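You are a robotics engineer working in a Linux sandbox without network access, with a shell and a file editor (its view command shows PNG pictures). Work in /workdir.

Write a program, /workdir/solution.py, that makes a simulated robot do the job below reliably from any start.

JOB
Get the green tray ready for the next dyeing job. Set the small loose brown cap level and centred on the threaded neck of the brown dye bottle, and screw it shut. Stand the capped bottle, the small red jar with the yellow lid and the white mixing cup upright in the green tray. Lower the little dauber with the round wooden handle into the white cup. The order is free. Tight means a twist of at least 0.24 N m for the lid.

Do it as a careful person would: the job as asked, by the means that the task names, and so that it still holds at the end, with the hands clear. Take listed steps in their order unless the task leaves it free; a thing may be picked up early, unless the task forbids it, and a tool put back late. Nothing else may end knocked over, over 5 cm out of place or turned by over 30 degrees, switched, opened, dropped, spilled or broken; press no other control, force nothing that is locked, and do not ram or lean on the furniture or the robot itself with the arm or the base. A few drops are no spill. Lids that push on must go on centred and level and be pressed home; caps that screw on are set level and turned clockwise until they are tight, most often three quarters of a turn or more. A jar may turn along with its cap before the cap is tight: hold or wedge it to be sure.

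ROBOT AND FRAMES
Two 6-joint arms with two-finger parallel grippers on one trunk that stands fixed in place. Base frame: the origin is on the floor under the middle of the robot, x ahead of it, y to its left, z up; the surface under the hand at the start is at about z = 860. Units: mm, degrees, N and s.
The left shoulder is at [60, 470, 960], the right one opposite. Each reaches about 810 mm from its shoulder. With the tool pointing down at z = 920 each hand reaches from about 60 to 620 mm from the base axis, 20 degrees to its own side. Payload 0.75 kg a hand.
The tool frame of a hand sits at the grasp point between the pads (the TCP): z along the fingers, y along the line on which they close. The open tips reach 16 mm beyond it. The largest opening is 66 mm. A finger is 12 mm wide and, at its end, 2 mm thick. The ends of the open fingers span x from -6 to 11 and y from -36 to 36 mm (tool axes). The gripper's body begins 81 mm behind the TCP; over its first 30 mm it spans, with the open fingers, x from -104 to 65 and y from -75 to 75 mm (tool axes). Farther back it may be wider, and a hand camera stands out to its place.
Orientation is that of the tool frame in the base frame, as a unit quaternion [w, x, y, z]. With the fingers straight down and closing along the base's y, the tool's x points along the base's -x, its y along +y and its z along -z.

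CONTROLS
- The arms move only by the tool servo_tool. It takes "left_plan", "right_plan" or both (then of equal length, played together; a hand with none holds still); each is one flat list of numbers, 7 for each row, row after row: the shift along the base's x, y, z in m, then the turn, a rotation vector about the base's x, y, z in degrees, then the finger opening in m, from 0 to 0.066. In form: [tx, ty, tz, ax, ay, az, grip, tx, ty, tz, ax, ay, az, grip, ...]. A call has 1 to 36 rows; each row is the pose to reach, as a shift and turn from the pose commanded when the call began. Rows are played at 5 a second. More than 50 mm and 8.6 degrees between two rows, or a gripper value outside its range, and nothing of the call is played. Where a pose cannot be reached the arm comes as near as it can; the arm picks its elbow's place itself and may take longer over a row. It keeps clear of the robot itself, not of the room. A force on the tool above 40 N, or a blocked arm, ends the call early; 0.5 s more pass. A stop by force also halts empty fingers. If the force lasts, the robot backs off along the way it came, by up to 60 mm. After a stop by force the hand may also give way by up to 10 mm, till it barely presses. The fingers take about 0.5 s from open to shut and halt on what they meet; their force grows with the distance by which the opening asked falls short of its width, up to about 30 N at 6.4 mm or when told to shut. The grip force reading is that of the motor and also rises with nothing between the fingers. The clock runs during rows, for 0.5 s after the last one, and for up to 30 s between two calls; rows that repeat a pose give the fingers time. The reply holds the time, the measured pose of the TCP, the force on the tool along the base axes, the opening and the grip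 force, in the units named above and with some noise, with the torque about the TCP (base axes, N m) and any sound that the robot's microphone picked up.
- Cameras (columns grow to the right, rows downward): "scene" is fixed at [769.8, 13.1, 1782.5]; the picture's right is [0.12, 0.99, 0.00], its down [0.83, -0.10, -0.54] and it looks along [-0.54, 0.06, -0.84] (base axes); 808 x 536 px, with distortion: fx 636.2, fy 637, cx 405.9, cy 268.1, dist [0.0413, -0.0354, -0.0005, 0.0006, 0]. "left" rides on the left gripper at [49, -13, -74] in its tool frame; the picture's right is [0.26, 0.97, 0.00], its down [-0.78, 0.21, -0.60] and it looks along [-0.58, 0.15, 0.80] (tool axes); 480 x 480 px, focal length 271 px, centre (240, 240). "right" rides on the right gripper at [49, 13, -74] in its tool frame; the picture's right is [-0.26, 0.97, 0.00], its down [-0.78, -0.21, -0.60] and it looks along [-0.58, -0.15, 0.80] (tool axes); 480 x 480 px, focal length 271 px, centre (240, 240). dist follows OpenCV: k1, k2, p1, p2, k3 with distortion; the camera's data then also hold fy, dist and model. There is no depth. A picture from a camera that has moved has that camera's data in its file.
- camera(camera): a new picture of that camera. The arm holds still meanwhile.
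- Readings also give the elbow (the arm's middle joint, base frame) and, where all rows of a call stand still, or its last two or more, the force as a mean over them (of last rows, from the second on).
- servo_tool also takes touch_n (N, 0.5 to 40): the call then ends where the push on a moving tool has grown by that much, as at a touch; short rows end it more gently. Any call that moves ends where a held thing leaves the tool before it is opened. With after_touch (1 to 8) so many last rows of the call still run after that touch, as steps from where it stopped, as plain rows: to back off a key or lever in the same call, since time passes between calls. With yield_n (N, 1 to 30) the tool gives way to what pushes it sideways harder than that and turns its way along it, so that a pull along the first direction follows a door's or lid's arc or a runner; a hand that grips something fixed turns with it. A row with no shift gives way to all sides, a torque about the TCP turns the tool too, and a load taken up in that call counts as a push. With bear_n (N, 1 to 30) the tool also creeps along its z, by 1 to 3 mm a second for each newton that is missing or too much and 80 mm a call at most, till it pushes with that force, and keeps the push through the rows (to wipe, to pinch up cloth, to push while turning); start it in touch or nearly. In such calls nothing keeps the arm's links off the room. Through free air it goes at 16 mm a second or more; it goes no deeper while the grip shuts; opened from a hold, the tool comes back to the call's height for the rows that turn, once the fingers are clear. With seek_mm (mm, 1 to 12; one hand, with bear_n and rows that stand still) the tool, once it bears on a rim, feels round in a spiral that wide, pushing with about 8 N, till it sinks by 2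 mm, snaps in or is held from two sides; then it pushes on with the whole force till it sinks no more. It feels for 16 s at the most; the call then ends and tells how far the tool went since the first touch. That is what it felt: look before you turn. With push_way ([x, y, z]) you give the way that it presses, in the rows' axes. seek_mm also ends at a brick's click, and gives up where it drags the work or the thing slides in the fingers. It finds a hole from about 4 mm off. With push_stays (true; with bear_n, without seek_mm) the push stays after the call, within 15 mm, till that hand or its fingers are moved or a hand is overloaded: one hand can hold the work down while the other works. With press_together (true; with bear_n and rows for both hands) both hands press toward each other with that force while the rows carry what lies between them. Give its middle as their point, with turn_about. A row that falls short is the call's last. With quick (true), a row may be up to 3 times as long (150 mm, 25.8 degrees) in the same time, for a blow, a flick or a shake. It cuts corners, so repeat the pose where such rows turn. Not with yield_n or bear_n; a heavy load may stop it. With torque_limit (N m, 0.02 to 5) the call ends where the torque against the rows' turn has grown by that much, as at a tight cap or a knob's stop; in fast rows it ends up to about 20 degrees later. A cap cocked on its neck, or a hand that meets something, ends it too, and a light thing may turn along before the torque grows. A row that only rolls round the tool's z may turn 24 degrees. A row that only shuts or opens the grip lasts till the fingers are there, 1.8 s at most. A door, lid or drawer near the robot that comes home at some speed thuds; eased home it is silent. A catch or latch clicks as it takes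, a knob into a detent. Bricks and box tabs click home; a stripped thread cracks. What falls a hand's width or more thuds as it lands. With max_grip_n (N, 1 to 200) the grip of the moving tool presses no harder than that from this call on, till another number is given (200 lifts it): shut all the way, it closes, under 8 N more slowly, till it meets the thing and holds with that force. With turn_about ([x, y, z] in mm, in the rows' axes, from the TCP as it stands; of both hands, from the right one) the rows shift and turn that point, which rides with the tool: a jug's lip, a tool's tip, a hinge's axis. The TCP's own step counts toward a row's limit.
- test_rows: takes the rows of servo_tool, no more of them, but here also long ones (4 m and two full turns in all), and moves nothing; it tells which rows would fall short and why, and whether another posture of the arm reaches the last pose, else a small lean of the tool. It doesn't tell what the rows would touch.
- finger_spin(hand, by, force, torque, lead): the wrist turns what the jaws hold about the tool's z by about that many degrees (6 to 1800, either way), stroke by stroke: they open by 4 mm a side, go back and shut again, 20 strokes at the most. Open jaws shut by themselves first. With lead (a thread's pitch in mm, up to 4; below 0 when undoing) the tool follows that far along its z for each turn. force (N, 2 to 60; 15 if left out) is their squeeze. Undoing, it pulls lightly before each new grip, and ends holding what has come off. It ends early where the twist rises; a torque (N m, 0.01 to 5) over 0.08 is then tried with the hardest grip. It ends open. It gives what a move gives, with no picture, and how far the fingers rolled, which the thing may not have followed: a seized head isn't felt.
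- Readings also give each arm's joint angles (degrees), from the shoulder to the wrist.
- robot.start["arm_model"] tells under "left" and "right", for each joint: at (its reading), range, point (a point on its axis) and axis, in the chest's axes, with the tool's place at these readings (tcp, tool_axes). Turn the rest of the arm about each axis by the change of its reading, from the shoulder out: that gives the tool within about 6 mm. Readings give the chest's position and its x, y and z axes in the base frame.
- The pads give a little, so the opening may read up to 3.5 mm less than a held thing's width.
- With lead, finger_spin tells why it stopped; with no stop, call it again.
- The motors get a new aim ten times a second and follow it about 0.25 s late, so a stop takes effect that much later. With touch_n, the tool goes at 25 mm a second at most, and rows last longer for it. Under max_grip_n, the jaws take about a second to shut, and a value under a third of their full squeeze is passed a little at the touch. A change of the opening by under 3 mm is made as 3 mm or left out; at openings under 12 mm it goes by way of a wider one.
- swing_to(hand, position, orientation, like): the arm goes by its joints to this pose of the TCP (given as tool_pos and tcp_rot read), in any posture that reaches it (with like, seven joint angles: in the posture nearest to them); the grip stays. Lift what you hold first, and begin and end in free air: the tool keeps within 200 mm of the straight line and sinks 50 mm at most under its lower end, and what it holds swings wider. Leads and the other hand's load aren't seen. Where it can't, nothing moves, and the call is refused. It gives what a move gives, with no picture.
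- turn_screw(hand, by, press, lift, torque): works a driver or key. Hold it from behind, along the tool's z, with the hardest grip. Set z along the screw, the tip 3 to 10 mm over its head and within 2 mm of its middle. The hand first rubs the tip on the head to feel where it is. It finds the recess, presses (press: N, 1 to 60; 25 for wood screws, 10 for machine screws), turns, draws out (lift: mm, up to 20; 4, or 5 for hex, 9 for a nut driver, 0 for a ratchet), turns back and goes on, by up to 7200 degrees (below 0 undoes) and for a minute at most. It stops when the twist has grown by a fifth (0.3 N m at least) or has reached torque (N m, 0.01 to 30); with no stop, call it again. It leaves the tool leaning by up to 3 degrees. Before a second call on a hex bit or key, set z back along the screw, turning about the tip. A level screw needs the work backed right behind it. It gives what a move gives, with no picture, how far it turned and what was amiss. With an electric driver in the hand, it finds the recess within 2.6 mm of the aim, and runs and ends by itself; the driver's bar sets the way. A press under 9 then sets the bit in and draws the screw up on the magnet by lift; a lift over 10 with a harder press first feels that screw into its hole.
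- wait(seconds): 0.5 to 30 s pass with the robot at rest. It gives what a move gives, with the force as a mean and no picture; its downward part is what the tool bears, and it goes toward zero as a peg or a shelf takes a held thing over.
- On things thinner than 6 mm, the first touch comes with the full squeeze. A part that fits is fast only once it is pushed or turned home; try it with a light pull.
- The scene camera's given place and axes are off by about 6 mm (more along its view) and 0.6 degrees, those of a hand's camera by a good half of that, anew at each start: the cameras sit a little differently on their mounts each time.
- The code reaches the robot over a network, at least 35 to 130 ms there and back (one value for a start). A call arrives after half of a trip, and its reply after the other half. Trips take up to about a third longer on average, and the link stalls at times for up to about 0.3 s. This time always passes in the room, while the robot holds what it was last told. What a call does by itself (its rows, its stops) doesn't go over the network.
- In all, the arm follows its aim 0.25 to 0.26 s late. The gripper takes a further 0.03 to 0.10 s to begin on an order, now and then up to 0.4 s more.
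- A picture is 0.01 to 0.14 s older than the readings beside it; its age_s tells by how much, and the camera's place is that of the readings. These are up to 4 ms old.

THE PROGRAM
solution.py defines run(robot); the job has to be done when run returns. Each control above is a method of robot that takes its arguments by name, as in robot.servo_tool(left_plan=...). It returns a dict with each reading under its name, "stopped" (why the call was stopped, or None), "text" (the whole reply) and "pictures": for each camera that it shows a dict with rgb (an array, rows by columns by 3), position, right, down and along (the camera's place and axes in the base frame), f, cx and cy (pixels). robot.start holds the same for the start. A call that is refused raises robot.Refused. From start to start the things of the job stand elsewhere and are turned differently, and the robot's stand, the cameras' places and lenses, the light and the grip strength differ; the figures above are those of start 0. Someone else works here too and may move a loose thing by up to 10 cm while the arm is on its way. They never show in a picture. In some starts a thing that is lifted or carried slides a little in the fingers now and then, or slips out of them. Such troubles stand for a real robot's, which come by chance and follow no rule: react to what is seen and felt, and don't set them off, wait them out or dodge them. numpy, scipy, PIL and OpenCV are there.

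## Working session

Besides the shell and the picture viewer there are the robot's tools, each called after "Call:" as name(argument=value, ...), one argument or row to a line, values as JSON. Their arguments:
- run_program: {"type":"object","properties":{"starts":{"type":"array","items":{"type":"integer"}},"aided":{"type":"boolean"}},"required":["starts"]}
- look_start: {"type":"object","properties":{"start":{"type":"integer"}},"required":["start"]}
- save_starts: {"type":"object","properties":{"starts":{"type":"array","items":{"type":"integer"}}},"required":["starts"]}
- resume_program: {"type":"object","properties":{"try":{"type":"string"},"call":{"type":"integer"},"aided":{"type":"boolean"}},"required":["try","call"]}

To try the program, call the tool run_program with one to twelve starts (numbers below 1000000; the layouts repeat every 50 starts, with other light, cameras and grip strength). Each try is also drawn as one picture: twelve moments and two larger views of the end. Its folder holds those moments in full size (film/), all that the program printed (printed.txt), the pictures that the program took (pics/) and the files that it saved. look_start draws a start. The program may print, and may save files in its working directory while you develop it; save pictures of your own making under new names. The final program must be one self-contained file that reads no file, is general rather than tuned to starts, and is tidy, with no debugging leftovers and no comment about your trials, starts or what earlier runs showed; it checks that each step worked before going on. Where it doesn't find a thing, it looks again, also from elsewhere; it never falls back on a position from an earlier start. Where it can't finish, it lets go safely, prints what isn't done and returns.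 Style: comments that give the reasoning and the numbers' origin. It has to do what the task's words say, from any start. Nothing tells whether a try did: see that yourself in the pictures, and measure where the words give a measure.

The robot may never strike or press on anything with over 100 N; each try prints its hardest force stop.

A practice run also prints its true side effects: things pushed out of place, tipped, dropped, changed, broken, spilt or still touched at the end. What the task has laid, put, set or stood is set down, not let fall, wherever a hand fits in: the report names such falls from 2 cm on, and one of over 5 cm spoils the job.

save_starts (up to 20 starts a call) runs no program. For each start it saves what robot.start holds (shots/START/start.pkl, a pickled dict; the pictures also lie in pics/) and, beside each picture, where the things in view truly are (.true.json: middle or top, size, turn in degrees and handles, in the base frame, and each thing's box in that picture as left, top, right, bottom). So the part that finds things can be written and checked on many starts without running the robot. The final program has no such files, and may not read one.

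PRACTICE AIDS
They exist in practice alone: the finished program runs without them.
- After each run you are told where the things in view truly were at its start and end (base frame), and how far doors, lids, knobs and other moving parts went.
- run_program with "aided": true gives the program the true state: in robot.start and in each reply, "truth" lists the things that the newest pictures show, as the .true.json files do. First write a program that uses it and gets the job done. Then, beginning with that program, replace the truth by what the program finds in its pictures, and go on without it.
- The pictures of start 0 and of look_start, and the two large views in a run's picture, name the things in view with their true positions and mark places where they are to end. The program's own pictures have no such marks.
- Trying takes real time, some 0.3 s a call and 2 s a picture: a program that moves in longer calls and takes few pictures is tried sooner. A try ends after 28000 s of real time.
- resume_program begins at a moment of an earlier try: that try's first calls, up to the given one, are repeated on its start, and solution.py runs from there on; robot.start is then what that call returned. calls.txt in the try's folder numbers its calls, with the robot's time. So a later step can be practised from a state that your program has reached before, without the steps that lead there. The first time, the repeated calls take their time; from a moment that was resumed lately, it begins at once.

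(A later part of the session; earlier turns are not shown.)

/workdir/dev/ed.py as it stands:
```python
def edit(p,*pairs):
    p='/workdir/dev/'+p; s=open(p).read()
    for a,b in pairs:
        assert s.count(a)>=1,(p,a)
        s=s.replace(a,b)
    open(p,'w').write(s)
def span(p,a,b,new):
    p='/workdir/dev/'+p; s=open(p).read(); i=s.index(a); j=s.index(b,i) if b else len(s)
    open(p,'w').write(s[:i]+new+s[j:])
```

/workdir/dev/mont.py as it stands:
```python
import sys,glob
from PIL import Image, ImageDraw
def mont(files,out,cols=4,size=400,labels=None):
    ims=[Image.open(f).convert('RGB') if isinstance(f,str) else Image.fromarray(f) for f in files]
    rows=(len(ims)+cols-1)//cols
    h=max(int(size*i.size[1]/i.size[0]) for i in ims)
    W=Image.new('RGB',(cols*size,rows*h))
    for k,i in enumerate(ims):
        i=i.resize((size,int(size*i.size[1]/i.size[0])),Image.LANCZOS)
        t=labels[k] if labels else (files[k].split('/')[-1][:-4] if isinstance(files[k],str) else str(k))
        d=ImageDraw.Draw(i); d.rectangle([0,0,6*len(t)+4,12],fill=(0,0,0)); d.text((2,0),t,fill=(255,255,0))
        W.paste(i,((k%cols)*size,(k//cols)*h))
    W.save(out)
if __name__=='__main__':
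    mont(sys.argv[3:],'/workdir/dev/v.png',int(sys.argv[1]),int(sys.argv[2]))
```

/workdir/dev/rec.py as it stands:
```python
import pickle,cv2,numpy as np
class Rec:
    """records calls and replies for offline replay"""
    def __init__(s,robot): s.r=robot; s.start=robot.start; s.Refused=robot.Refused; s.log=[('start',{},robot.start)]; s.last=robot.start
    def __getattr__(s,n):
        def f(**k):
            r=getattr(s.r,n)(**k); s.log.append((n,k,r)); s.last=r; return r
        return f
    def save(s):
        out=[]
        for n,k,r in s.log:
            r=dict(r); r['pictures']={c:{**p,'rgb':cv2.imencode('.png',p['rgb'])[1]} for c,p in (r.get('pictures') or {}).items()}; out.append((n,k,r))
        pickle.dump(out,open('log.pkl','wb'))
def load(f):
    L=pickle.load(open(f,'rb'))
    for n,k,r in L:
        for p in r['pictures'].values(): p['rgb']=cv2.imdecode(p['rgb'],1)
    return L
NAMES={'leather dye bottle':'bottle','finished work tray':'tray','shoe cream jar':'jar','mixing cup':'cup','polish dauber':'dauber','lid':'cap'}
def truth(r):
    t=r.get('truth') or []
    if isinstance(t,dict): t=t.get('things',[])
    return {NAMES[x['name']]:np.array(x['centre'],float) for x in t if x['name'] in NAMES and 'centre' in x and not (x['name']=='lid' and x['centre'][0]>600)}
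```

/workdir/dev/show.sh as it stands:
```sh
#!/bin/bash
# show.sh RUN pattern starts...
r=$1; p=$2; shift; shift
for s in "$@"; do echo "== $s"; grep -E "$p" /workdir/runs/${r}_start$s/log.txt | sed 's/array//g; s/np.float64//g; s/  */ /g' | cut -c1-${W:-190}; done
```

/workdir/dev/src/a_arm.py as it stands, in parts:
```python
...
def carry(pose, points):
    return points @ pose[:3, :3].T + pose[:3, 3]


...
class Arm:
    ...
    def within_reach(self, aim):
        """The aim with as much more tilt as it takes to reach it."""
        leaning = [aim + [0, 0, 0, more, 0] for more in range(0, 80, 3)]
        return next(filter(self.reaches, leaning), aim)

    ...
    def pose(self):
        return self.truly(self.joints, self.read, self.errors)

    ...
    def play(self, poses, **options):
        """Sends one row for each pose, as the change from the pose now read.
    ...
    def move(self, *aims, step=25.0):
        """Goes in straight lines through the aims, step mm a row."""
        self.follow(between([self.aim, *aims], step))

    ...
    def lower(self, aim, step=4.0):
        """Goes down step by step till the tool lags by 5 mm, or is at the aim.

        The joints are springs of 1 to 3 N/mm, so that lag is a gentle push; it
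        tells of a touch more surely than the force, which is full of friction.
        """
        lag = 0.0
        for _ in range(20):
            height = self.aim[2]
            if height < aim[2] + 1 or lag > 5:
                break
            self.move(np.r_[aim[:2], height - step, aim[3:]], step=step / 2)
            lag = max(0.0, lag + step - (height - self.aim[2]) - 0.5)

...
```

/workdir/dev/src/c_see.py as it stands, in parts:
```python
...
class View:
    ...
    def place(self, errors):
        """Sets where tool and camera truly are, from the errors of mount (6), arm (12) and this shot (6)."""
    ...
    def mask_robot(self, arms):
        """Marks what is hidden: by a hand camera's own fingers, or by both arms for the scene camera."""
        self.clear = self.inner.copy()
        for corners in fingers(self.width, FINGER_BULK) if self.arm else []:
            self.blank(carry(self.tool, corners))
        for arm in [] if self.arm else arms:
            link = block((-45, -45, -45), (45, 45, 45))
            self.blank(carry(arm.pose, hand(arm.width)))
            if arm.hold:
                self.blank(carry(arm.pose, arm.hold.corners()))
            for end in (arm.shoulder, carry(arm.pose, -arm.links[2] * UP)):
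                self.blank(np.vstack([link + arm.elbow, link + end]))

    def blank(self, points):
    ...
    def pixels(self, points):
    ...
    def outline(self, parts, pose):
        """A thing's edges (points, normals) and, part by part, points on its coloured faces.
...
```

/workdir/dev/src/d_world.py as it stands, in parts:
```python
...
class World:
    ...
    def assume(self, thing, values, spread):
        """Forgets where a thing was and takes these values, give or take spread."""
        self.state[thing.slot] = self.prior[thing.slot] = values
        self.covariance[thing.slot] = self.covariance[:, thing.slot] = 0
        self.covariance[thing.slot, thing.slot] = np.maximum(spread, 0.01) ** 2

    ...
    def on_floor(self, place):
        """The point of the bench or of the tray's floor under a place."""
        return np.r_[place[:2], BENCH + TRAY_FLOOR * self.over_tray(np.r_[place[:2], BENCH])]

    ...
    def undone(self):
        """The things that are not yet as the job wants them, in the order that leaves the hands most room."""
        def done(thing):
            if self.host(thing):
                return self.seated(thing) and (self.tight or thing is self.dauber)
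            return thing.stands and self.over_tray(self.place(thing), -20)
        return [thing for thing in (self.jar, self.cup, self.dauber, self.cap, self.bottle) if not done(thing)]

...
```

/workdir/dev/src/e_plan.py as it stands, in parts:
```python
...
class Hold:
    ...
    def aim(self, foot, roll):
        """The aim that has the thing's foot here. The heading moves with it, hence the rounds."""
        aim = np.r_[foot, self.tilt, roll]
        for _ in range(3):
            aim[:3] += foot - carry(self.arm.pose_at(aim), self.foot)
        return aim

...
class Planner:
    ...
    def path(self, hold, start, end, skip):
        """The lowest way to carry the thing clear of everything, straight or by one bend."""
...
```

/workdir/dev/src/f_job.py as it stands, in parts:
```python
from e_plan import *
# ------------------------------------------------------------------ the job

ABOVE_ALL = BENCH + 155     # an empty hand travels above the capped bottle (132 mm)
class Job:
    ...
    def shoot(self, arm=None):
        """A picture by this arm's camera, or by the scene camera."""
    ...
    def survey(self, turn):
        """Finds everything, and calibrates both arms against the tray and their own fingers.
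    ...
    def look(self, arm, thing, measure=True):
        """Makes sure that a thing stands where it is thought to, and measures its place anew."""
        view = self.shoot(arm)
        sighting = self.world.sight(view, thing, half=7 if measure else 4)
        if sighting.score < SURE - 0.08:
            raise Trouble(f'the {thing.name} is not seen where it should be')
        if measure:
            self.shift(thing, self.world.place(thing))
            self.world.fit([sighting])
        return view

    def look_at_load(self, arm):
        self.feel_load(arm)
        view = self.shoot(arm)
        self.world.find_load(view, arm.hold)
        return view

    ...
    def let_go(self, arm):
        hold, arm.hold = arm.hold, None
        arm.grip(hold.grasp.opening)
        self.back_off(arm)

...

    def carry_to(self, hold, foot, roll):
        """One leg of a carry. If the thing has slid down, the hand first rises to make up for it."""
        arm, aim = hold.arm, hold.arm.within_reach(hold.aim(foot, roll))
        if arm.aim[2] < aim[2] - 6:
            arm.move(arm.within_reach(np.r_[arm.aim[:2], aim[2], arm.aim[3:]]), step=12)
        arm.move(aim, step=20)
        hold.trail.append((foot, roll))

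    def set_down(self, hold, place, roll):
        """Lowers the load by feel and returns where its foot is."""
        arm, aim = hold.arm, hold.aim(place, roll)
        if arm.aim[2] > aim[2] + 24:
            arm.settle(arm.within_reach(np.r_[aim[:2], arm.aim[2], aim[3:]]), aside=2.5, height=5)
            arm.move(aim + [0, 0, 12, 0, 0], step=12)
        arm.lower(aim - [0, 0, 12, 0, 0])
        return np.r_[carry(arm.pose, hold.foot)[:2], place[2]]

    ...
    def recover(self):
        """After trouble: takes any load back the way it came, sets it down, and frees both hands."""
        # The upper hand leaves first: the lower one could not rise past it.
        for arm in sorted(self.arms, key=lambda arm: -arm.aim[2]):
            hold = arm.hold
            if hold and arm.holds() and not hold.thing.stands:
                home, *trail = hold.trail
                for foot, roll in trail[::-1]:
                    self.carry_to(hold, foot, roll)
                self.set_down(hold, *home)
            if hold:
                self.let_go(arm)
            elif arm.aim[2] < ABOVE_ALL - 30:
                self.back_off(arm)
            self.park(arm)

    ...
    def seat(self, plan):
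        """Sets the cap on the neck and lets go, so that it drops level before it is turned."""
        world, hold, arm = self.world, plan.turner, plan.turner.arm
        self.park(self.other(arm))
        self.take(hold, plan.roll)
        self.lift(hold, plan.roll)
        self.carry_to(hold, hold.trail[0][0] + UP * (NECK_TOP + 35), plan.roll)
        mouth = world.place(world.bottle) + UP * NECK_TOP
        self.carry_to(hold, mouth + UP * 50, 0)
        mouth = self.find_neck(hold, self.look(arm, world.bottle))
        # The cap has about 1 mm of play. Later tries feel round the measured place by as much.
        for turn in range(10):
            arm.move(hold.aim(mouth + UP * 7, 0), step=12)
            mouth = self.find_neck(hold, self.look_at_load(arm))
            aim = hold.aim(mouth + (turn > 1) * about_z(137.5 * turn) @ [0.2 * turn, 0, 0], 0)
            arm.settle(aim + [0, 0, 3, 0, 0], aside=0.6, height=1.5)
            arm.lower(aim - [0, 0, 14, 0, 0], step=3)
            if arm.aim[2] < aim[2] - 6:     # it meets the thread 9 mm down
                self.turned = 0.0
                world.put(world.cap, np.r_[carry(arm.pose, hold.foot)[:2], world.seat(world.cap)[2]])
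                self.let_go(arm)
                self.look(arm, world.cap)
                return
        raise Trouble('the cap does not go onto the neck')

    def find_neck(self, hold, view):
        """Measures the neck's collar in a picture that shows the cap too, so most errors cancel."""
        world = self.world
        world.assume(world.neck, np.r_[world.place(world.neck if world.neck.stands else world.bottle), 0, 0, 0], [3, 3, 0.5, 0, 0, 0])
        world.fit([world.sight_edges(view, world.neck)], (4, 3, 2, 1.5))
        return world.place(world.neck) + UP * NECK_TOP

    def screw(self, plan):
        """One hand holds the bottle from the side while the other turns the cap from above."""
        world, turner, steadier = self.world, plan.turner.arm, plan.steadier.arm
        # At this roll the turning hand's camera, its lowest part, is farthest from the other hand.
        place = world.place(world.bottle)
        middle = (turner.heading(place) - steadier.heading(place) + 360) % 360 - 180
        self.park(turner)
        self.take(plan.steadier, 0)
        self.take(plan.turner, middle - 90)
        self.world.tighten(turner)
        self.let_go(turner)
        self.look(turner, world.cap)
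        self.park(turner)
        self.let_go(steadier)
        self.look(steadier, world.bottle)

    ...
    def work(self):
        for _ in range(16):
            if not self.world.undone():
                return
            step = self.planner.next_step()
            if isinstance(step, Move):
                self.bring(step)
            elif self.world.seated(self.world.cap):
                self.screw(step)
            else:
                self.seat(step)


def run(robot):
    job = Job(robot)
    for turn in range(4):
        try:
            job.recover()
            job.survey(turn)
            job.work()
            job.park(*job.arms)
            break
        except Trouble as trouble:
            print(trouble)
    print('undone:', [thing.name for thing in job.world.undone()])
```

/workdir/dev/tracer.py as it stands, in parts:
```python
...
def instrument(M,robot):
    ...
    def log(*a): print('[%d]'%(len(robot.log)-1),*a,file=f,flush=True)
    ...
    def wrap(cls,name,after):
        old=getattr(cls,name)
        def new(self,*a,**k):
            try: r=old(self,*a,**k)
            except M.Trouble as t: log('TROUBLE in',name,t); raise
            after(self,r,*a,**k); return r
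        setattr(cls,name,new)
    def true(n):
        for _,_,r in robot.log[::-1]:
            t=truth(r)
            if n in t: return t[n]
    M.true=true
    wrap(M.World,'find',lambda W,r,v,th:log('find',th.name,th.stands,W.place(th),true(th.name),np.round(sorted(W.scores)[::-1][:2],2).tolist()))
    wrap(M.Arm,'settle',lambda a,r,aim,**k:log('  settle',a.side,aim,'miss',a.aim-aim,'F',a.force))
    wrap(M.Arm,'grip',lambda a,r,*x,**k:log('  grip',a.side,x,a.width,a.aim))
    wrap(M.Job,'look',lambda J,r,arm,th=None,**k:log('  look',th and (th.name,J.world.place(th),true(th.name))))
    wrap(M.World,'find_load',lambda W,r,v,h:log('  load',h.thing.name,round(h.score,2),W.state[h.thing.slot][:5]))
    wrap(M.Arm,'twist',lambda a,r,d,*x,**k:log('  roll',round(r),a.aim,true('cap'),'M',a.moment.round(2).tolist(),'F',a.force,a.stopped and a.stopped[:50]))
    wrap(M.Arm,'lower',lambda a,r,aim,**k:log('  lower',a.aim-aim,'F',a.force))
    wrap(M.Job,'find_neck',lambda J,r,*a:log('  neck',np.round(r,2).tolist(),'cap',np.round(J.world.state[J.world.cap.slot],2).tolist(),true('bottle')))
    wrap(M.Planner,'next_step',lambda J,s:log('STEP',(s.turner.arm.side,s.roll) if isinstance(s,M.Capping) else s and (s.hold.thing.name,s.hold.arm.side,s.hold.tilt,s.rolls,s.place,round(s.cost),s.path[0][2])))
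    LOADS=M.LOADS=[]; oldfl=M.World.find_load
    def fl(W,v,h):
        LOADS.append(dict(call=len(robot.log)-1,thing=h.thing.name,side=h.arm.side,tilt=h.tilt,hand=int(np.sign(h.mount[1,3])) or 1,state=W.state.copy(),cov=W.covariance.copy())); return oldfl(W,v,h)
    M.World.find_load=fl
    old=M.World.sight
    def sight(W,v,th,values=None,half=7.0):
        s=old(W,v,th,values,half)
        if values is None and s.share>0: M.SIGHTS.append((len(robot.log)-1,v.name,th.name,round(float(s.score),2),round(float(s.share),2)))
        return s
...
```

```bash
cd /workdir/dev; cat > /tmp/e.py <<'E'
from ed import *
span('src/f_job.py','        mouth = world.place(world.bottle) + UP * NECK_TOP\n','            aim = hold.aim(mouth + (turn','''        self.carry_to(hold, world.place(world.bottle) + UP * (NECK_TOP + 50), 0)
        view = self.look(arm, world.bottle)
        mouth = self.find_neck(view, world.place(world.bottle))
        # The cap has about 1 mm of play. Later tries feel round the measured place by as much.
        for turn in range(10):
            arm.move(hold.aim(mouth + UP * 7, 0), step=12)
            mouth = self.find_neck(self.look_at_load(arm), world.place(world.neck))
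''')
span('src/f_job.py','    def find_neck(','    def screw(','''    def find_neck(self, view, foot):
        """Measures the neck's collar in a picture that shows the cap too, so most errors cancel."""
        world = self.world
        world.assume(world.neck, np.r_[world.on_floor(foot), 0, 0, 0], [3, 3, 1.5, 0, 0, 0])
        world.fit([Sighting(view, world.neck)], (4, 3, 2, 1.5))
        return world.place(world.neck) + UP * NECK_TOP

''')
edit('src/f_job.py',("""        view = self.shoot(arm)
        sighting = self.world.sight(view, thing, half""","""        view = self.look_at_load(arm) if arm.hold else self.shoot(arm)
        sighting = self.world.sight(view, thing, half"""))
edit('tracer.py',("""    wrap(M.Job,'find_neck',lambda J,r,*a:log(""","""    def neck(J,r,v,*a):
        im=cv2.resize(v.rgb.astype(np.uint8),None,fx=3,fy=3,interpolation=cv2.INTER_CUBIC); W=J.world; P=[]
        for th in (W.neck,W.cap):
            pts=v.outline(th.parts,W.pose(th,v))[0]; P+=list(v.pixels(pts))
        for p in P: cv2.circle(im,tuple(np.int32(np.round((p+.5)*3-.5))),1,(0,255,0),-1)
        c=np.int32(np.mean(P,0)*3).clip(240,1200); cv2.imwrite('neck%d.png'%(len(robot.log)-1),im[c[1]-240:c[1]+240,c[0]-240:c[0]+240,::-1])
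    wrap(M.Job,'find_neck',neck)
    wrap(M.Job,'find_neck',lambda J,r,*a:log("""),
("wrap(M.Arm,'lower',lambda a,r,aim,**k:log('  lower',a.aim-aim,'F',a.force))","wrap(M.Arm,'lower',lambda a,r,aim,**k:log('  lower',a.aim-aim,'F',a.force,true(a.hold.thing.name)))\n    wrap(M.Arm,'follow',lambda *a,**k:0)"))
E
PYTHONPATH=. python3 /tmp/e.py; python3 -c "
import sys; sys.path.insert(0,'src'); import f_job"; sed -n '/def seat/,/def find_neck/p' src/f_job.py
```

```text
    def seat(self, plan):
        """Sets the cap on the neck and lets go, so that it drops level before it is turned."""
        world, hold, arm = self.world, plan.turner, plan.turner.arm
        self.park(self.other(arm))
        self.take(hold, plan.roll)
        self.lift(hold, plan.roll)
        self.carry_to(hold, hold.trail[0][0] + UP * (NECK_TOP + 35), plan.roll)
        self.carry_to(hold, world.place(world.bottle) + UP * (NECK_TOP + 50), 0)
        view = self.look(arm, world.bottle)
        mouth = self.find_neck(view, world.place(world.bottle))
        # The cap has about 1 mm of play. Later tries feel round the measured place by as much.
        for turn in range(10):
            arm.move(hold.aim(mouth + UP * 7, 0), step=12)
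            mouth = self.find_neck(self.look_at_load(arm), world.place(world.neck))
            aim = hold.aim(mouth + (turn > 1) * about_z(137.5 * turn) @ [0.2 * turn, 0, 0], 0)
            arm.settle(aim + [0, 0, 3, 0, 0], aside=0.6, height=1.5)
            arm.lower(aim - [0, 0, 14, 0, 0], step=3)
            if arm.aim[2] < aim[2] - 6:     # it meets the thread 9 mm down
                self.turned = 0.0
                world.put(world.cap, np.r_[carry(arm.pose, hold.foot)[:2], world.seat(world.cap)[2]])
                self.let_go(arm)
                self.look(arm, world.cap)
                return
        raise Trouble('the cap does not go onto the neck')

    def find_neck(self, view, foot):
```

Call:
run_program(
  starts=[5,9,3,4],
  aided=true,
)

```text
start 5: the program ran to its end; ended at 293 s after 167 calls; force stops 0; side effects: dye bottle is still touched; dye bottle/cap is still touched; picture: runs/019_start5/film.png
truly, at the start (base frame, mm): leather dye bottle middle [364.0, 177.0, 924.0], turned -110.0 degrees; finished work tray top [505.0, -37.0, 863.0], turned 90.0 degrees; shoe cream jar middle [444.0, 291.0, 890.0], turned -3.0 degrees; mixing cup middle [350.0, -210.0, 898.0], turned -146.0 degrees; polish dauber middle [340.0, 3.0, 895.0], turned 29.0 degrees; lid middle [360.0, 63.0, 868.0], turned 90.0 degrees; finished work tray middle [505.0, -37.0, 872.0], turned 90.0 degrees; polish tin middle [620.0, -107.0, 872.0], turned -61.0 degrees
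truly, at the end (base frame, mm): leather dye bottle middle [364.0, 178.0, 924.0], turned -110.0 degrees; finished work tray top [505.0, -37.0, 863.0], turned 90.0 degrees; shoe cream jar middle [503.0, 45.0, 894.0], turned -14.0 degrees; mixing cup middle [496.0, -119.0, 902.0], turned -148.0 degrees; polish dauber middle [498.0, -119.0, 903.0], turned 9.0 degrees; lid middle [364.0, 178.0, 987.0], turned 129.0 degrees; polish drawer middle [485.0, 166.0, 740.0], slid to 0.0 (shut 0.0, open 336.0); finished work tray middle [505.0, -37.0, 872.0], turned 90.0 degrees; open polish tin middle [630.0, 93.0, 867.0], turned -90.0 degrees; dye drawer middle [485.0, 166.0, 625.0], slid to 0.0 (shut 0.0, open 336.0); polish tin middle [620.0, -107.0, 872.0], turned -61.0 degrees; faded bag flap middle [750.0, 310.0, 862.0], turned -90.0 degrees; button pack middle [770.0, 33.0, 863.0], turned -91.0 degrees
truly, parts that move: polish drawer slides from 0 (shut) to 336 (open) mm: 0 at the start, 0 to 0 on the way, 0 at the end; brush drawer slides from 0 (shut) to 336 (open) mm: 0 at the start, 0 to 0 on the way, 0 at the end; dye drawer slides from 0 (shut) to 336 (open) mm: 0 at the start, 0 to 0 on the way, 0 at the end; sealer timer dial turns from 0 (shut) to 180 (open) degrees: 0 at the start, 0 to 0 on the way, 0 at the end; sealer arm turns from 0 (shut) to 38 (open) degrees: -0 at the start, -0 to -0 on the way, -0 at the end
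Traceback (most recent call last):
  File "/workdir/dev/devrun.py", line 21, in run
    if hasattr(M,'run'): M.run(robot)
                         ~~~~~^^^^^^^
  File "/workdir/dev/src/f_job.py", line 315, in run
    job.work()
    ~~~~~~~~^^
  File "/workdir/dev/src/f_job.py", line 304, in work
    self.screw(step)
    ~~~~~~~~~~^^^^^^
  File "/workdir/dev/src/f_job.py", line 271, in screw
    self.world.tighten(turner)
    ^^^^^^^^^^^^^^^^^^
AttributeError: 'World' object has no attribute 'tighten'. Did you mean: 'tight'?

start 9: the program ran to its end; ended at 392 s after 233 calls; force stops 0; side effects: dye bottle is still touched; dye bottle/cap is still touched; picture: runs/019_start9/film.png
truly, at the start (base frame, mm): leather dye bottle middle [346.0, -21.0, 924.0], turned -147.0 degrees; finished work tray top [405.0, -226.0, 863.0], turned 90.0 degrees; shoe cream jar middle [344.0, 73.0, 890.0], turned 163.0 degrees; mixing cup middle [238.0, -404.0, 898.0], turned -39.0 degrees; polish dauber middle [218.0, -274.0, 895.0], turned 11.0 degrees; finished work tray middle [405.0, -226.0, 872.0], turned 90.0 degrees; lid middle [260.0, -126.0, 868.0], turned 90.0 degrees; dusty shoe middle [551.0, 620.0, 902.0], turned -86.0 degrees; polish tin middle [520.0, -381.0, 872.0], turned -25.0 degrees; polish tin middle [520.0, -296.0, 872.0], turned -61.0 degrees
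truly, at the end (base frame, mm): leather dye bottle middle [272.0, -233.0, 924.0], turned -156.0 degrees; finished work tray top [405.0, -226.0, 863.0], turned 90.0 degrees; shoe cream jar middle [407.0, -222.0, 894.0], turned 121.0 degrees; mixing cup middle [405.0, -296.0, 902.0], turned -22.0 degrees; polish dauber middle [406.0, -296.0, 903.0], turned -12.0 degrees; lid middle [272.0, -233.0, 987.0], turned 124.0 degrees; finished work tray middle [405.0, -226.0, 872.0], turned 90.0 degrees; polish tin middle [520.0, -296.0, 872.0], turned -61.0 degrees; polish tin middle [520.0, -381.0, 872.0], turned -25.0 degrees; open polish tin middle [530.0, -96.0, 867.0], turned -90.0 degrees; button pack middle [670.0, -251.0, 863.0], turned -92.0 degrees; button pack middle [670.0, -156.0, 863.0], turned -91.0 degrees
truly, parts that move: brush drawer slides from 0 (shut) to 336 (open) mm: 0 at the start, 0 to 0 on the way, 0 at the end; sealer timer dial turns from 0 (shut) to 180 (open) degrees: 0 at the start, 0 to 0 on the way, 0 at the end; heel tip drawer slides from 0 (shut) to 336 (open) mm: 0 at the start, 0 to 0 on the way, 0 at the end; polish drawer slides from 0 (shut) to 336 (open) mm: 0 at the start, 0 to 0 on the way, 0 at the end; dye drawer slides from 0 (shut) to 336 (open) mm: 0 at the start, 0 to 0 on the way, 0 at the end
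Traceback (most recent call last):
  File "/workdir/dev/devrun.py", line 21, in run
    if hasattr(M,'run'): M.run(robot)
                         ~~~~~^^^^^^^
  File "/workdir/dev/src/f_job.py", line 315, in run
    job.work()
    ~~~~~~~~^^
  File "/workdir/dev/src/f_job.py", line 304, in work
    self.screw(step)
    ~~~~~~~~~~^^^^^^
  File "/workdir/dev/src/f_job.py", line 271, in screw
    self.world.tighten(turner)
    ^^^^^^^^^^^^^^^^^^
AttributeError: 'World' object has no attribute 'tighten'. Did you mean: 'tight'?

start 3: the program ran to its end; ended at 388 s after 230 calls; force stops 0; side effects: dye bottle is still touched; dye bottle/cap is still touched; picture: runs/019_start3/film.png
truly, at the start (base frame, mm): leather dye bottle middle [438.0, 264.0, 924.0], turned -4.0 degrees; finished work tray top [455.0, -64.0, 863.0], turned 90.0 degrees; shoe cream jar middle [559.0, 311.0, 890.0], turned 92.0 degrees; mixing cup middle [286.0, -217.0, 898.0], turned -12.0 degrees; polish dauber middle [288.0, -23.0, 895.0], turned 105.0 degrees; lid middle [310.0, 36.0, 868.0], turned 90.0 degrees; finished work tray middle [455.0, -64.0, 872.0], turned 90.0 degrees; polish tin middle [570.0, -134.0, 872.0], turned -61.0 degrees; open polish tin middle [580.0, 66.0, 867.0], turned -90.0 degrees; polish tin middle [570.0, -219.0, 872.0], turned -25.0 degrees; polish drawer middle [435.0, 216.0, 740.0], slid to 0.0 (shut 0.0, open 336.0); brush drawer middle [435.0, -253.0, 740.0], slid to 0.0 (shut 0.0, open 336.0)
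truly, at the end (base frame, mm): leather dye bottle middle [339.0, 181.0, 925.0], turned -22.0 degrees; finished work tray top [455.0, -64.0, 863.0], turned 90.0 degrees; shoe cream jar middle [455.0, -62.0, 894.0], turned 35.0 degrees; mixing cup middle [453.0, -142.0, 902.0], turned -18.0 degrees; polish dauber middle [453.0, -140.0, 903.0], turned 73.0 degrees; lid middle [340.0, 182.0, 988.0], turned 105.0 degrees; open polish tin middle [580.0, 66.0, 867.0], turned -90.0 degrees; finished work tray middle [455.0, -64.0, 872.0], turned 90.0 degrees; polish tin middle [570.0, -134.0, 872.0], turned -61.0 degrees; faded bag flap middle [700.0, 360.0, 862.0], turned -90.0 degrees; button pack middle [720.0, 6.0, 863.0], turned -91.0 degrees
truly, parts that move: polish drawer slides from 0 (shut) to 336 (open) mm: 0 at the start, 0 to 0 on the way, 0 at the end; brush drawer slides from 0 (shut) to 336 (open) mm: 0 at the start, 0 to 0 on the way, 0 at the end; sealer timer dial turns from 0 (shut) to 180 (open) degrees: 0 at the start, 0 to 0 on the way, 0 at the end; foil stamper switch turns from 0 (shut) to 70 (open) degrees: 0 at the start, 0 to 0 on the way, 0 at the end; foil stamper ram slides from 0 (shut) to 40 (open) mm: 0 at the start, 0 to 0 on the way, 0 at the end; sealer arm turns from 0 (shut) to 38 (open) degrees: -0 at the start, -0 to -0 on the way, -0 at the end; heel tip drawer slides from 0 (shut) to 336 (open) mm: 0 at the start, 0 to 0 on the way, 0 at the end; dye drawer slides from 0 (shut) to 336 (open) mm: 0 at the start, 0 to 0 on the way, 0 at the end
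Traceback (most recent call last):
  File "/workdir/dev/devrun.py", line 21, in run
    if hasattr(M,'run'): M.run(robot)
                         ~~~~~^^^^^^^
  File "/workdir/dev/src/f_job.py", line 315, in run
    job.work()
    ~~~~~~~~^^
  File "/workdir/dev/src/f_job.py", line 304, in work
    self.screw(step)
    ~~~~~~~~~~^^^^^^
  File "/workdir/dev/src/f_job.py", line 271, in screw
    self.world.tighten(turner)
    ^^^^^^^^^^^^^^^^^^
AttributeError: 'World' object has no attribute 'tighten'. Did you mean: 'tight'?

start 4: the program ran to its end; ended at 473 s after 224 calls; force stops 0; side effects: dye bottle is still touched; dye bottle/cap is still touched; picture: runs/019_start4/film.png
truly, at the start (base frame, mm): leather dye bottle middle [288.0, 0.0, 924.0], turned 17.0 degrees; finished work tray top [405.0, -179.0, 863.0], turned 90.0 degrees; shoe cream jar middle [451.0, 31.0, 890.0], turned 169.0 degrees; mixing cup middle [276.0, -271.0, 898.0], turned 40.0 degrees; polish dauber middle [232.0, -170.0, 895.0], turned -173.0 degrees; finished work tray middle [405.0, -179.0, 872.0], turned 90.0 degrees; polish tin middle [520.0, -334.0, 872.0], turned -25.0 degrees; dusty shoe middle [551.0, 620.0, 902.0], turned -86.0 degrees; polish tin middle [520.0, -249.0, 872.0], turned -61.0 degrees; lid middle [260.0, -79.0, 868.0], turned 90.0 degrees; buckle drawer middle [385.0, 534.0, 740.0], slid to 0.0 (shut 0.0, open 336.0); brush drawer middle [385.0, -403.0, 740.0], slid to 0.0 (shut 0.0, open 336.0); open polish tin middle [530.0, -49.0, 867.0], turned -90.0 degrees; button pack middle [670.0, -299.0, 863.0], turned -91.0 degrees; stiffened felt disc middle [685.0, 636.0, 861.0], turned -90.0 degrees; card holder middle [730.0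, 400.0, 862.0], turned -95.0 degrees
truly, at the end (base frame, mm): leather dye bottle middle [273.0, -198.0, 926.0], turned 6.0 degrees; shoe cream jar middle [405.0, -97.0, 894.0], turned 159.0 degrees; mixing cup middle [409.0, -258.0, 902.0], turned 22.0 degrees; polish dauber middle [410.0, -257.0, 903.0], turned 145.0 degrees; lid middle [272.0, -197.0, 989.0], turned 53.0 degrees; finished work tray middle [405.0, -179.0, 872.0], turned 90.0 degrees; polish tin middle [520.0, -249.0, 872.0], turned -61.0 degrees; polish tin middle [520.0, -334.0, 872.0], turned -25.0 degrees; brush drawer middle [385.0, -403.0, 740.0], slid to 0.0 (shut 0.0, open 336.0); open polish tin middle [530.0, -49.0, 867.0], turned -90.0 degrees; polish drawer middle [385.0, 66.0, 740.0], slid to 0.0 (shut 0.0, open 336.0); button pack middle [670.0, -204.0, 863.0], turned -93.0 degrees; button pack middle [670.0, -109.0, 863.0], turned -91.0 degrees; button pack middle [670.0, -299.0, 863.0], turned -91.0 degrees
truly, parts that move: buckle drawer slides from 0 (shut) to 336 (open) mm: 0 at the start, 0 to 0 on the way, 0 at the end; brush drawer slides from 0 (shut) to 336 (open) mm: 0 at the start, 0 to 0 on the way, 0 at the end; polish drawer slides from 0 (shut) to 336 (open) mm: 0 at the start, 0 to 0 on the way, 0 at the end; sealer timer dial turns from 0 (shut) to 180 (open) degrees: 0 at the start, 0 to 0 on the way, 0 at the end; dye drawer slides from 0 (shut) to 336 (open) mm: 0 at the start, 0 to 0 on the way, 0 at the end
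the jar is not seen where it should be
Traceback (most recent call last):
  File "/workdir/dev/devrun.py", line 21, in run
    if hasattr(M,'run'): M.run(robot)
                         ~~~~~^^^^^^^
  File "/workdir/dev/src/f_job.py", line 315, in run
    job.work()
    ~~~~~~~~^^
  File "/workdir/dev/src/f_job.py", line 304, in work
    self.screw(step)
    ~~~~~~~~~~^^^^^^
  File "/workdir/dev/src/f_job.py", line 271, in screw
    self.world.tighten(turner)
    ^^^^^^^^^^^^^^^^^^
AttributeError: 'World' object has no attribute 'tighten'. Did you mean: 'tight'?
```

```bash
cd /workdir/dev; sed -i 's/self\.world\.tighten(/self.tighten(/' src/f_job.py; grep -n "tighten\|\.tight\b" src/f_job.py; python3 -m pyflakes --version 2>/dev/null; W=170 ./show.sh 019 'neck|lower|TROUBLE in (look|follow)' 5 9 3 4 | awk '/^==/{p=0;print} /neck/{p=1} p||/TROUBLE/'
```

```text
271:        self.tighten(turner)
278:    def tighten(self, arm):
284:                self.world.tight = 'torque' in arm.stopped and self.turned > 180
285:                if self.world.tight:
== 5
[131] neck [366.83, 173.15, 986.86] cap [0.83, 0.08, -2.19, -0.01, 1.52, -0.0] [364. 177. 924.]
[133] neck [366.63, 173.42, 988.12] cap [0.84, 0.17, -2.29, -0.01, 1.45, -0.0] [364. 177. 924.]
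[146] lower [0.8 0.3 2.9 0.4 0.2] F [ 6.8 -5.2 15.8] [365. 177. 987.]
== 9
[186] neck [274.9, -238.02, 987.37] cap [-1.1, -0.0, -1.67, 0.04, 0.33, 0.0] [ 271. -235. 924.]
[188] neck [274.84, -238.0, 987.32] cap [-1.17, 0.03, -1.59, 0.11, 0.34, 0.0] [ 271. -235. 924.]
[197] lower [ 0.7 0.6 13.4 0.8 -0.2] F [ 6. 7.9 14.9] [ 272. -233. 996.]
[199] neck [274.77, -237.93, 988.0] cap [-1.39, 0.04, -1.46, 0.15, 1.26, 0.0] [ 271. -235. 924.]
[208] lower [0. 0.3 3.3 0.5 0. ] F [-3.2 -2.6 8. ] [ 271. -234. 987.]
== 3
[195] neck [341.4, 178.9, 986.9] cap [-0.39, 0.13, -1.5, -0.0, 0.83, -0.0] [340. 180. 924.]
[197] neck [341.3, 178.88, 987.82] cap [-0.65, 0.19, -1.02, -0.02, 0.93, -0.0] [340. 180. 924.]
[205] lower [ 0.6 0.3 3.8 0.7 -0.1] F [1.5 1.7 9. ] [341. 180. 987.]
== 4
[27] TROUBLE in look the jar is not seen where it should be
[183] neck [271.54, -199.64, 986.53] cap [0.93, 0.11, -0.56, -0.07, 2.12, -0.0] [ 270. -200. 924.]
[185] neck [271.71, -199.49, 987.34] cap [1.14, 0.16, -0.67, 0.03, 0.54, -0.0] [ 270. -200. 924.]
[196] lower [ 1. 0.2 4. 0.6 -0.1] F [ 2.7 -0.7 4.5] [ 271. -199. 987.]
```

```bash
cd /workdir; python3 dev/mont.py 4 300 $(for s in 5 9 3 4; do ls runs/019_start$s/neck*.png | head -2; done)
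```

```text
(no output)
```

View /workdir/dev/v.png

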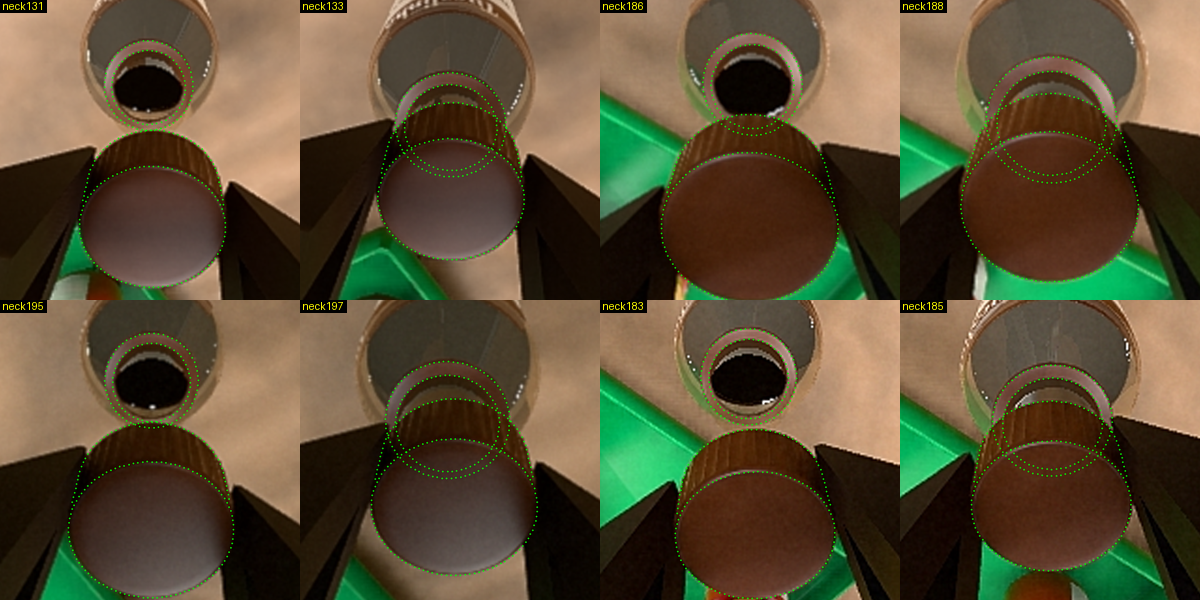

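```bash
cd /workdir/dev; cat > /tmp/e.py <<'E'
from ed import *
span('src/f_job.py','    def carry_to(','    def set_down(','''    def carry_to(self, hold, foot, roll, onward=True):
        """One leg of a carry. If the thing has slid down, the hand first rises to make up for it."""
        arm, aim = hold.arm, hold.arm.within_reach(hold.aim(foot, roll))
        if arm.aim[2] < aim[2] - 6:
            arm.move(arm.within_reach(np.r_[arm.aim[:2], aim[2], arm.aim[3:]]), step=12)
        arm.move(aim, step=20)
        if onward:
            hold.trail.append((foot, roll))

''')
edit('src/f_job.py',("""                home, *trail = hold.trail
                for foot, roll in trail[::-1]:
                    self.carry_to(hold, foot, roll)
                self.set_down(hold, *home)
""","""                while len(hold.trail) > 1:
                    self.carry_to(hold, *hold.trail[-1], onward=False)
                    hold.trail.pop()
                self.set_down(hold, *hold.trail[0])
"""))
span('src/f_job.py','def run(robot):',None,'''def run(robot):
    """Surveys and works in turns. The job is done only when a fresh survey shows it so."""
    job = Job(robot)
    for turn in range(10):
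        try:
            job.recover()
            job.survey(turn)
            if not job.world.undone():
                print('Done: bottle shut tight; bottle, jar and cup in the tray; dauber in the cup.')
                return
            job.work()
        except Trouble as trouble:
            print(f'Looking again: {trouble}.')
    job.give_up()
''')
edit('src/f_job.py',("""                self.seat(step)
""","""                self.seat(step)

    def give_up(self):
        try:
            self.recover()
        except Trouble as trouble:
            print(f'Letting go where the hands are: {trouble}.')
            for arm in self.arms:
                with suppress(Trouble):
                    self.release(arm)
        print('Not done:', ', '.join(thing.name for thing in self.world.undone()) or 'the last check')

    def release(self, arm):
        """The last resort: lowers any load straight down till it stands, and opens."""
        if arm.hold:
            arm.lower(arm.hold.aim(self.world.on_floor(carry(arm.pose, arm.hold.foot)), arm.aim[4]))
            self.let_go(arm)
"""),("from e_plan import *\n","from e_plan import *\nfrom contextlib import suppress\n"))
edit('src/a_arm.py',("        for _ in range(20):\n            height","        for _ in range(60):\n            height"))
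E
PYTHONPATH=. python3 /tmp/e.py
cat > lint.py <<'E'
"""crude check: every attribute used is defined somewhere"""
import ast,glob,sys,builtins
import numpy as np, cv2
from scipy.spatial.transform import Rotation
src='\n'.join(open(f).read() for f in sorted(glob.glob('/workdir/dev/src/[a-g]_*.py')))
T=ast.parse(src); defined=set(); used=set(); names=set(); bound=set(dir(builtins))
for n in ast.walk(T):
    if isinstance(n,(ast.FunctionDef,ast.ClassDef)): defined.add(n.name); bound.add(n.name)
    if isinstance(n,ast.Attribute): (defined if isinstance(n.ctx,ast.Store) else used).add(n.attr)
    if isinstance(n,ast.Name):
        (bound if isinstance(n.ctx,ast.Store) else names).add(n.id)
        if isinstance(n.ctx,ast.Store): defined.add(n.id)
    if isinstance(n,ast.arg): bound.add(n.arg)
    if isinstance(n,ast.alias): bound.add(n.asname or n.name)
    if isinstance(n,ast.ExceptHandler) and n.name: bound.add(n.name)
    if isinstance(n,ast.Call) and getattr(n.func,'id','')=='namedtuple': defined|=set(n.args[1].value.split())
known=set().union(*map(dir,(np,np.ndarray,np.linalg,cv2,Rotation,dict,list,str,set)))|{'servo_tool','Refused','start','_replace'}
print('attr?',used-defined-known,'name?',names-bound)
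print('unused',{n.name for n in ast.walk(T) if isinstance(n,ast.FunctionDef)}-used-names-{'run','__init__'}, 'long',[i for i,l in enumerate(src.split('\n')) if len(l)>120])
E
python3 lint.py; python3 -c "
import sys; sys.path.insert(0,'src'); import f_job"
cat > summ2.py <<'E'
"""one line a run: final truth check + troubles"""
import sys,glob,re,pickle; from rec import *
for d in sorted(glob.glob(f'/workdir/runs/{sys.argv[1]}_start*'),key=lambda d:int(d.split('start')[1])):
    t=open(d+'/log.txt').read()
    rolls=[int(x) for x in re.findall(r'roll (-?\d+)',t)]
    M=re.findall(r'M \[.*?, .*?, (.*?)\].*stopped',t)
    print(d.split('/')[-1],'steps',t.count('STEP'),'neck',t.count('neck')-1,'turn',sum(r for r in rolls if r>0),M,re.findall(r'(\[\d+\]) TROUBLE in (?:look|check|follow|find_neck|next_step|feel_load) (.{0,60})',t))
E
python3 - <<'E'
from ed import *
edit('tracer.py',("    wrap(M.Arm,'follow',lambda *a,**k:0)","    for c,n in((M.Arm,'follow'),(M.Job,'check'),(M.Job,'feel_load')): wrap(c,n,lambda *a,**k:0)"))
E
```

```text
attr? set() name? set()
unused set() long [814, 1332]  File "/tmp/e.py", line 37
    ""","""                self.seat(step)
        ^^^^^^^^^^^^^^^^^^^^^^^^^^^^^^^^^^
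SyntaxError: invalid syntax. Perhaps you forgot a comma?
```

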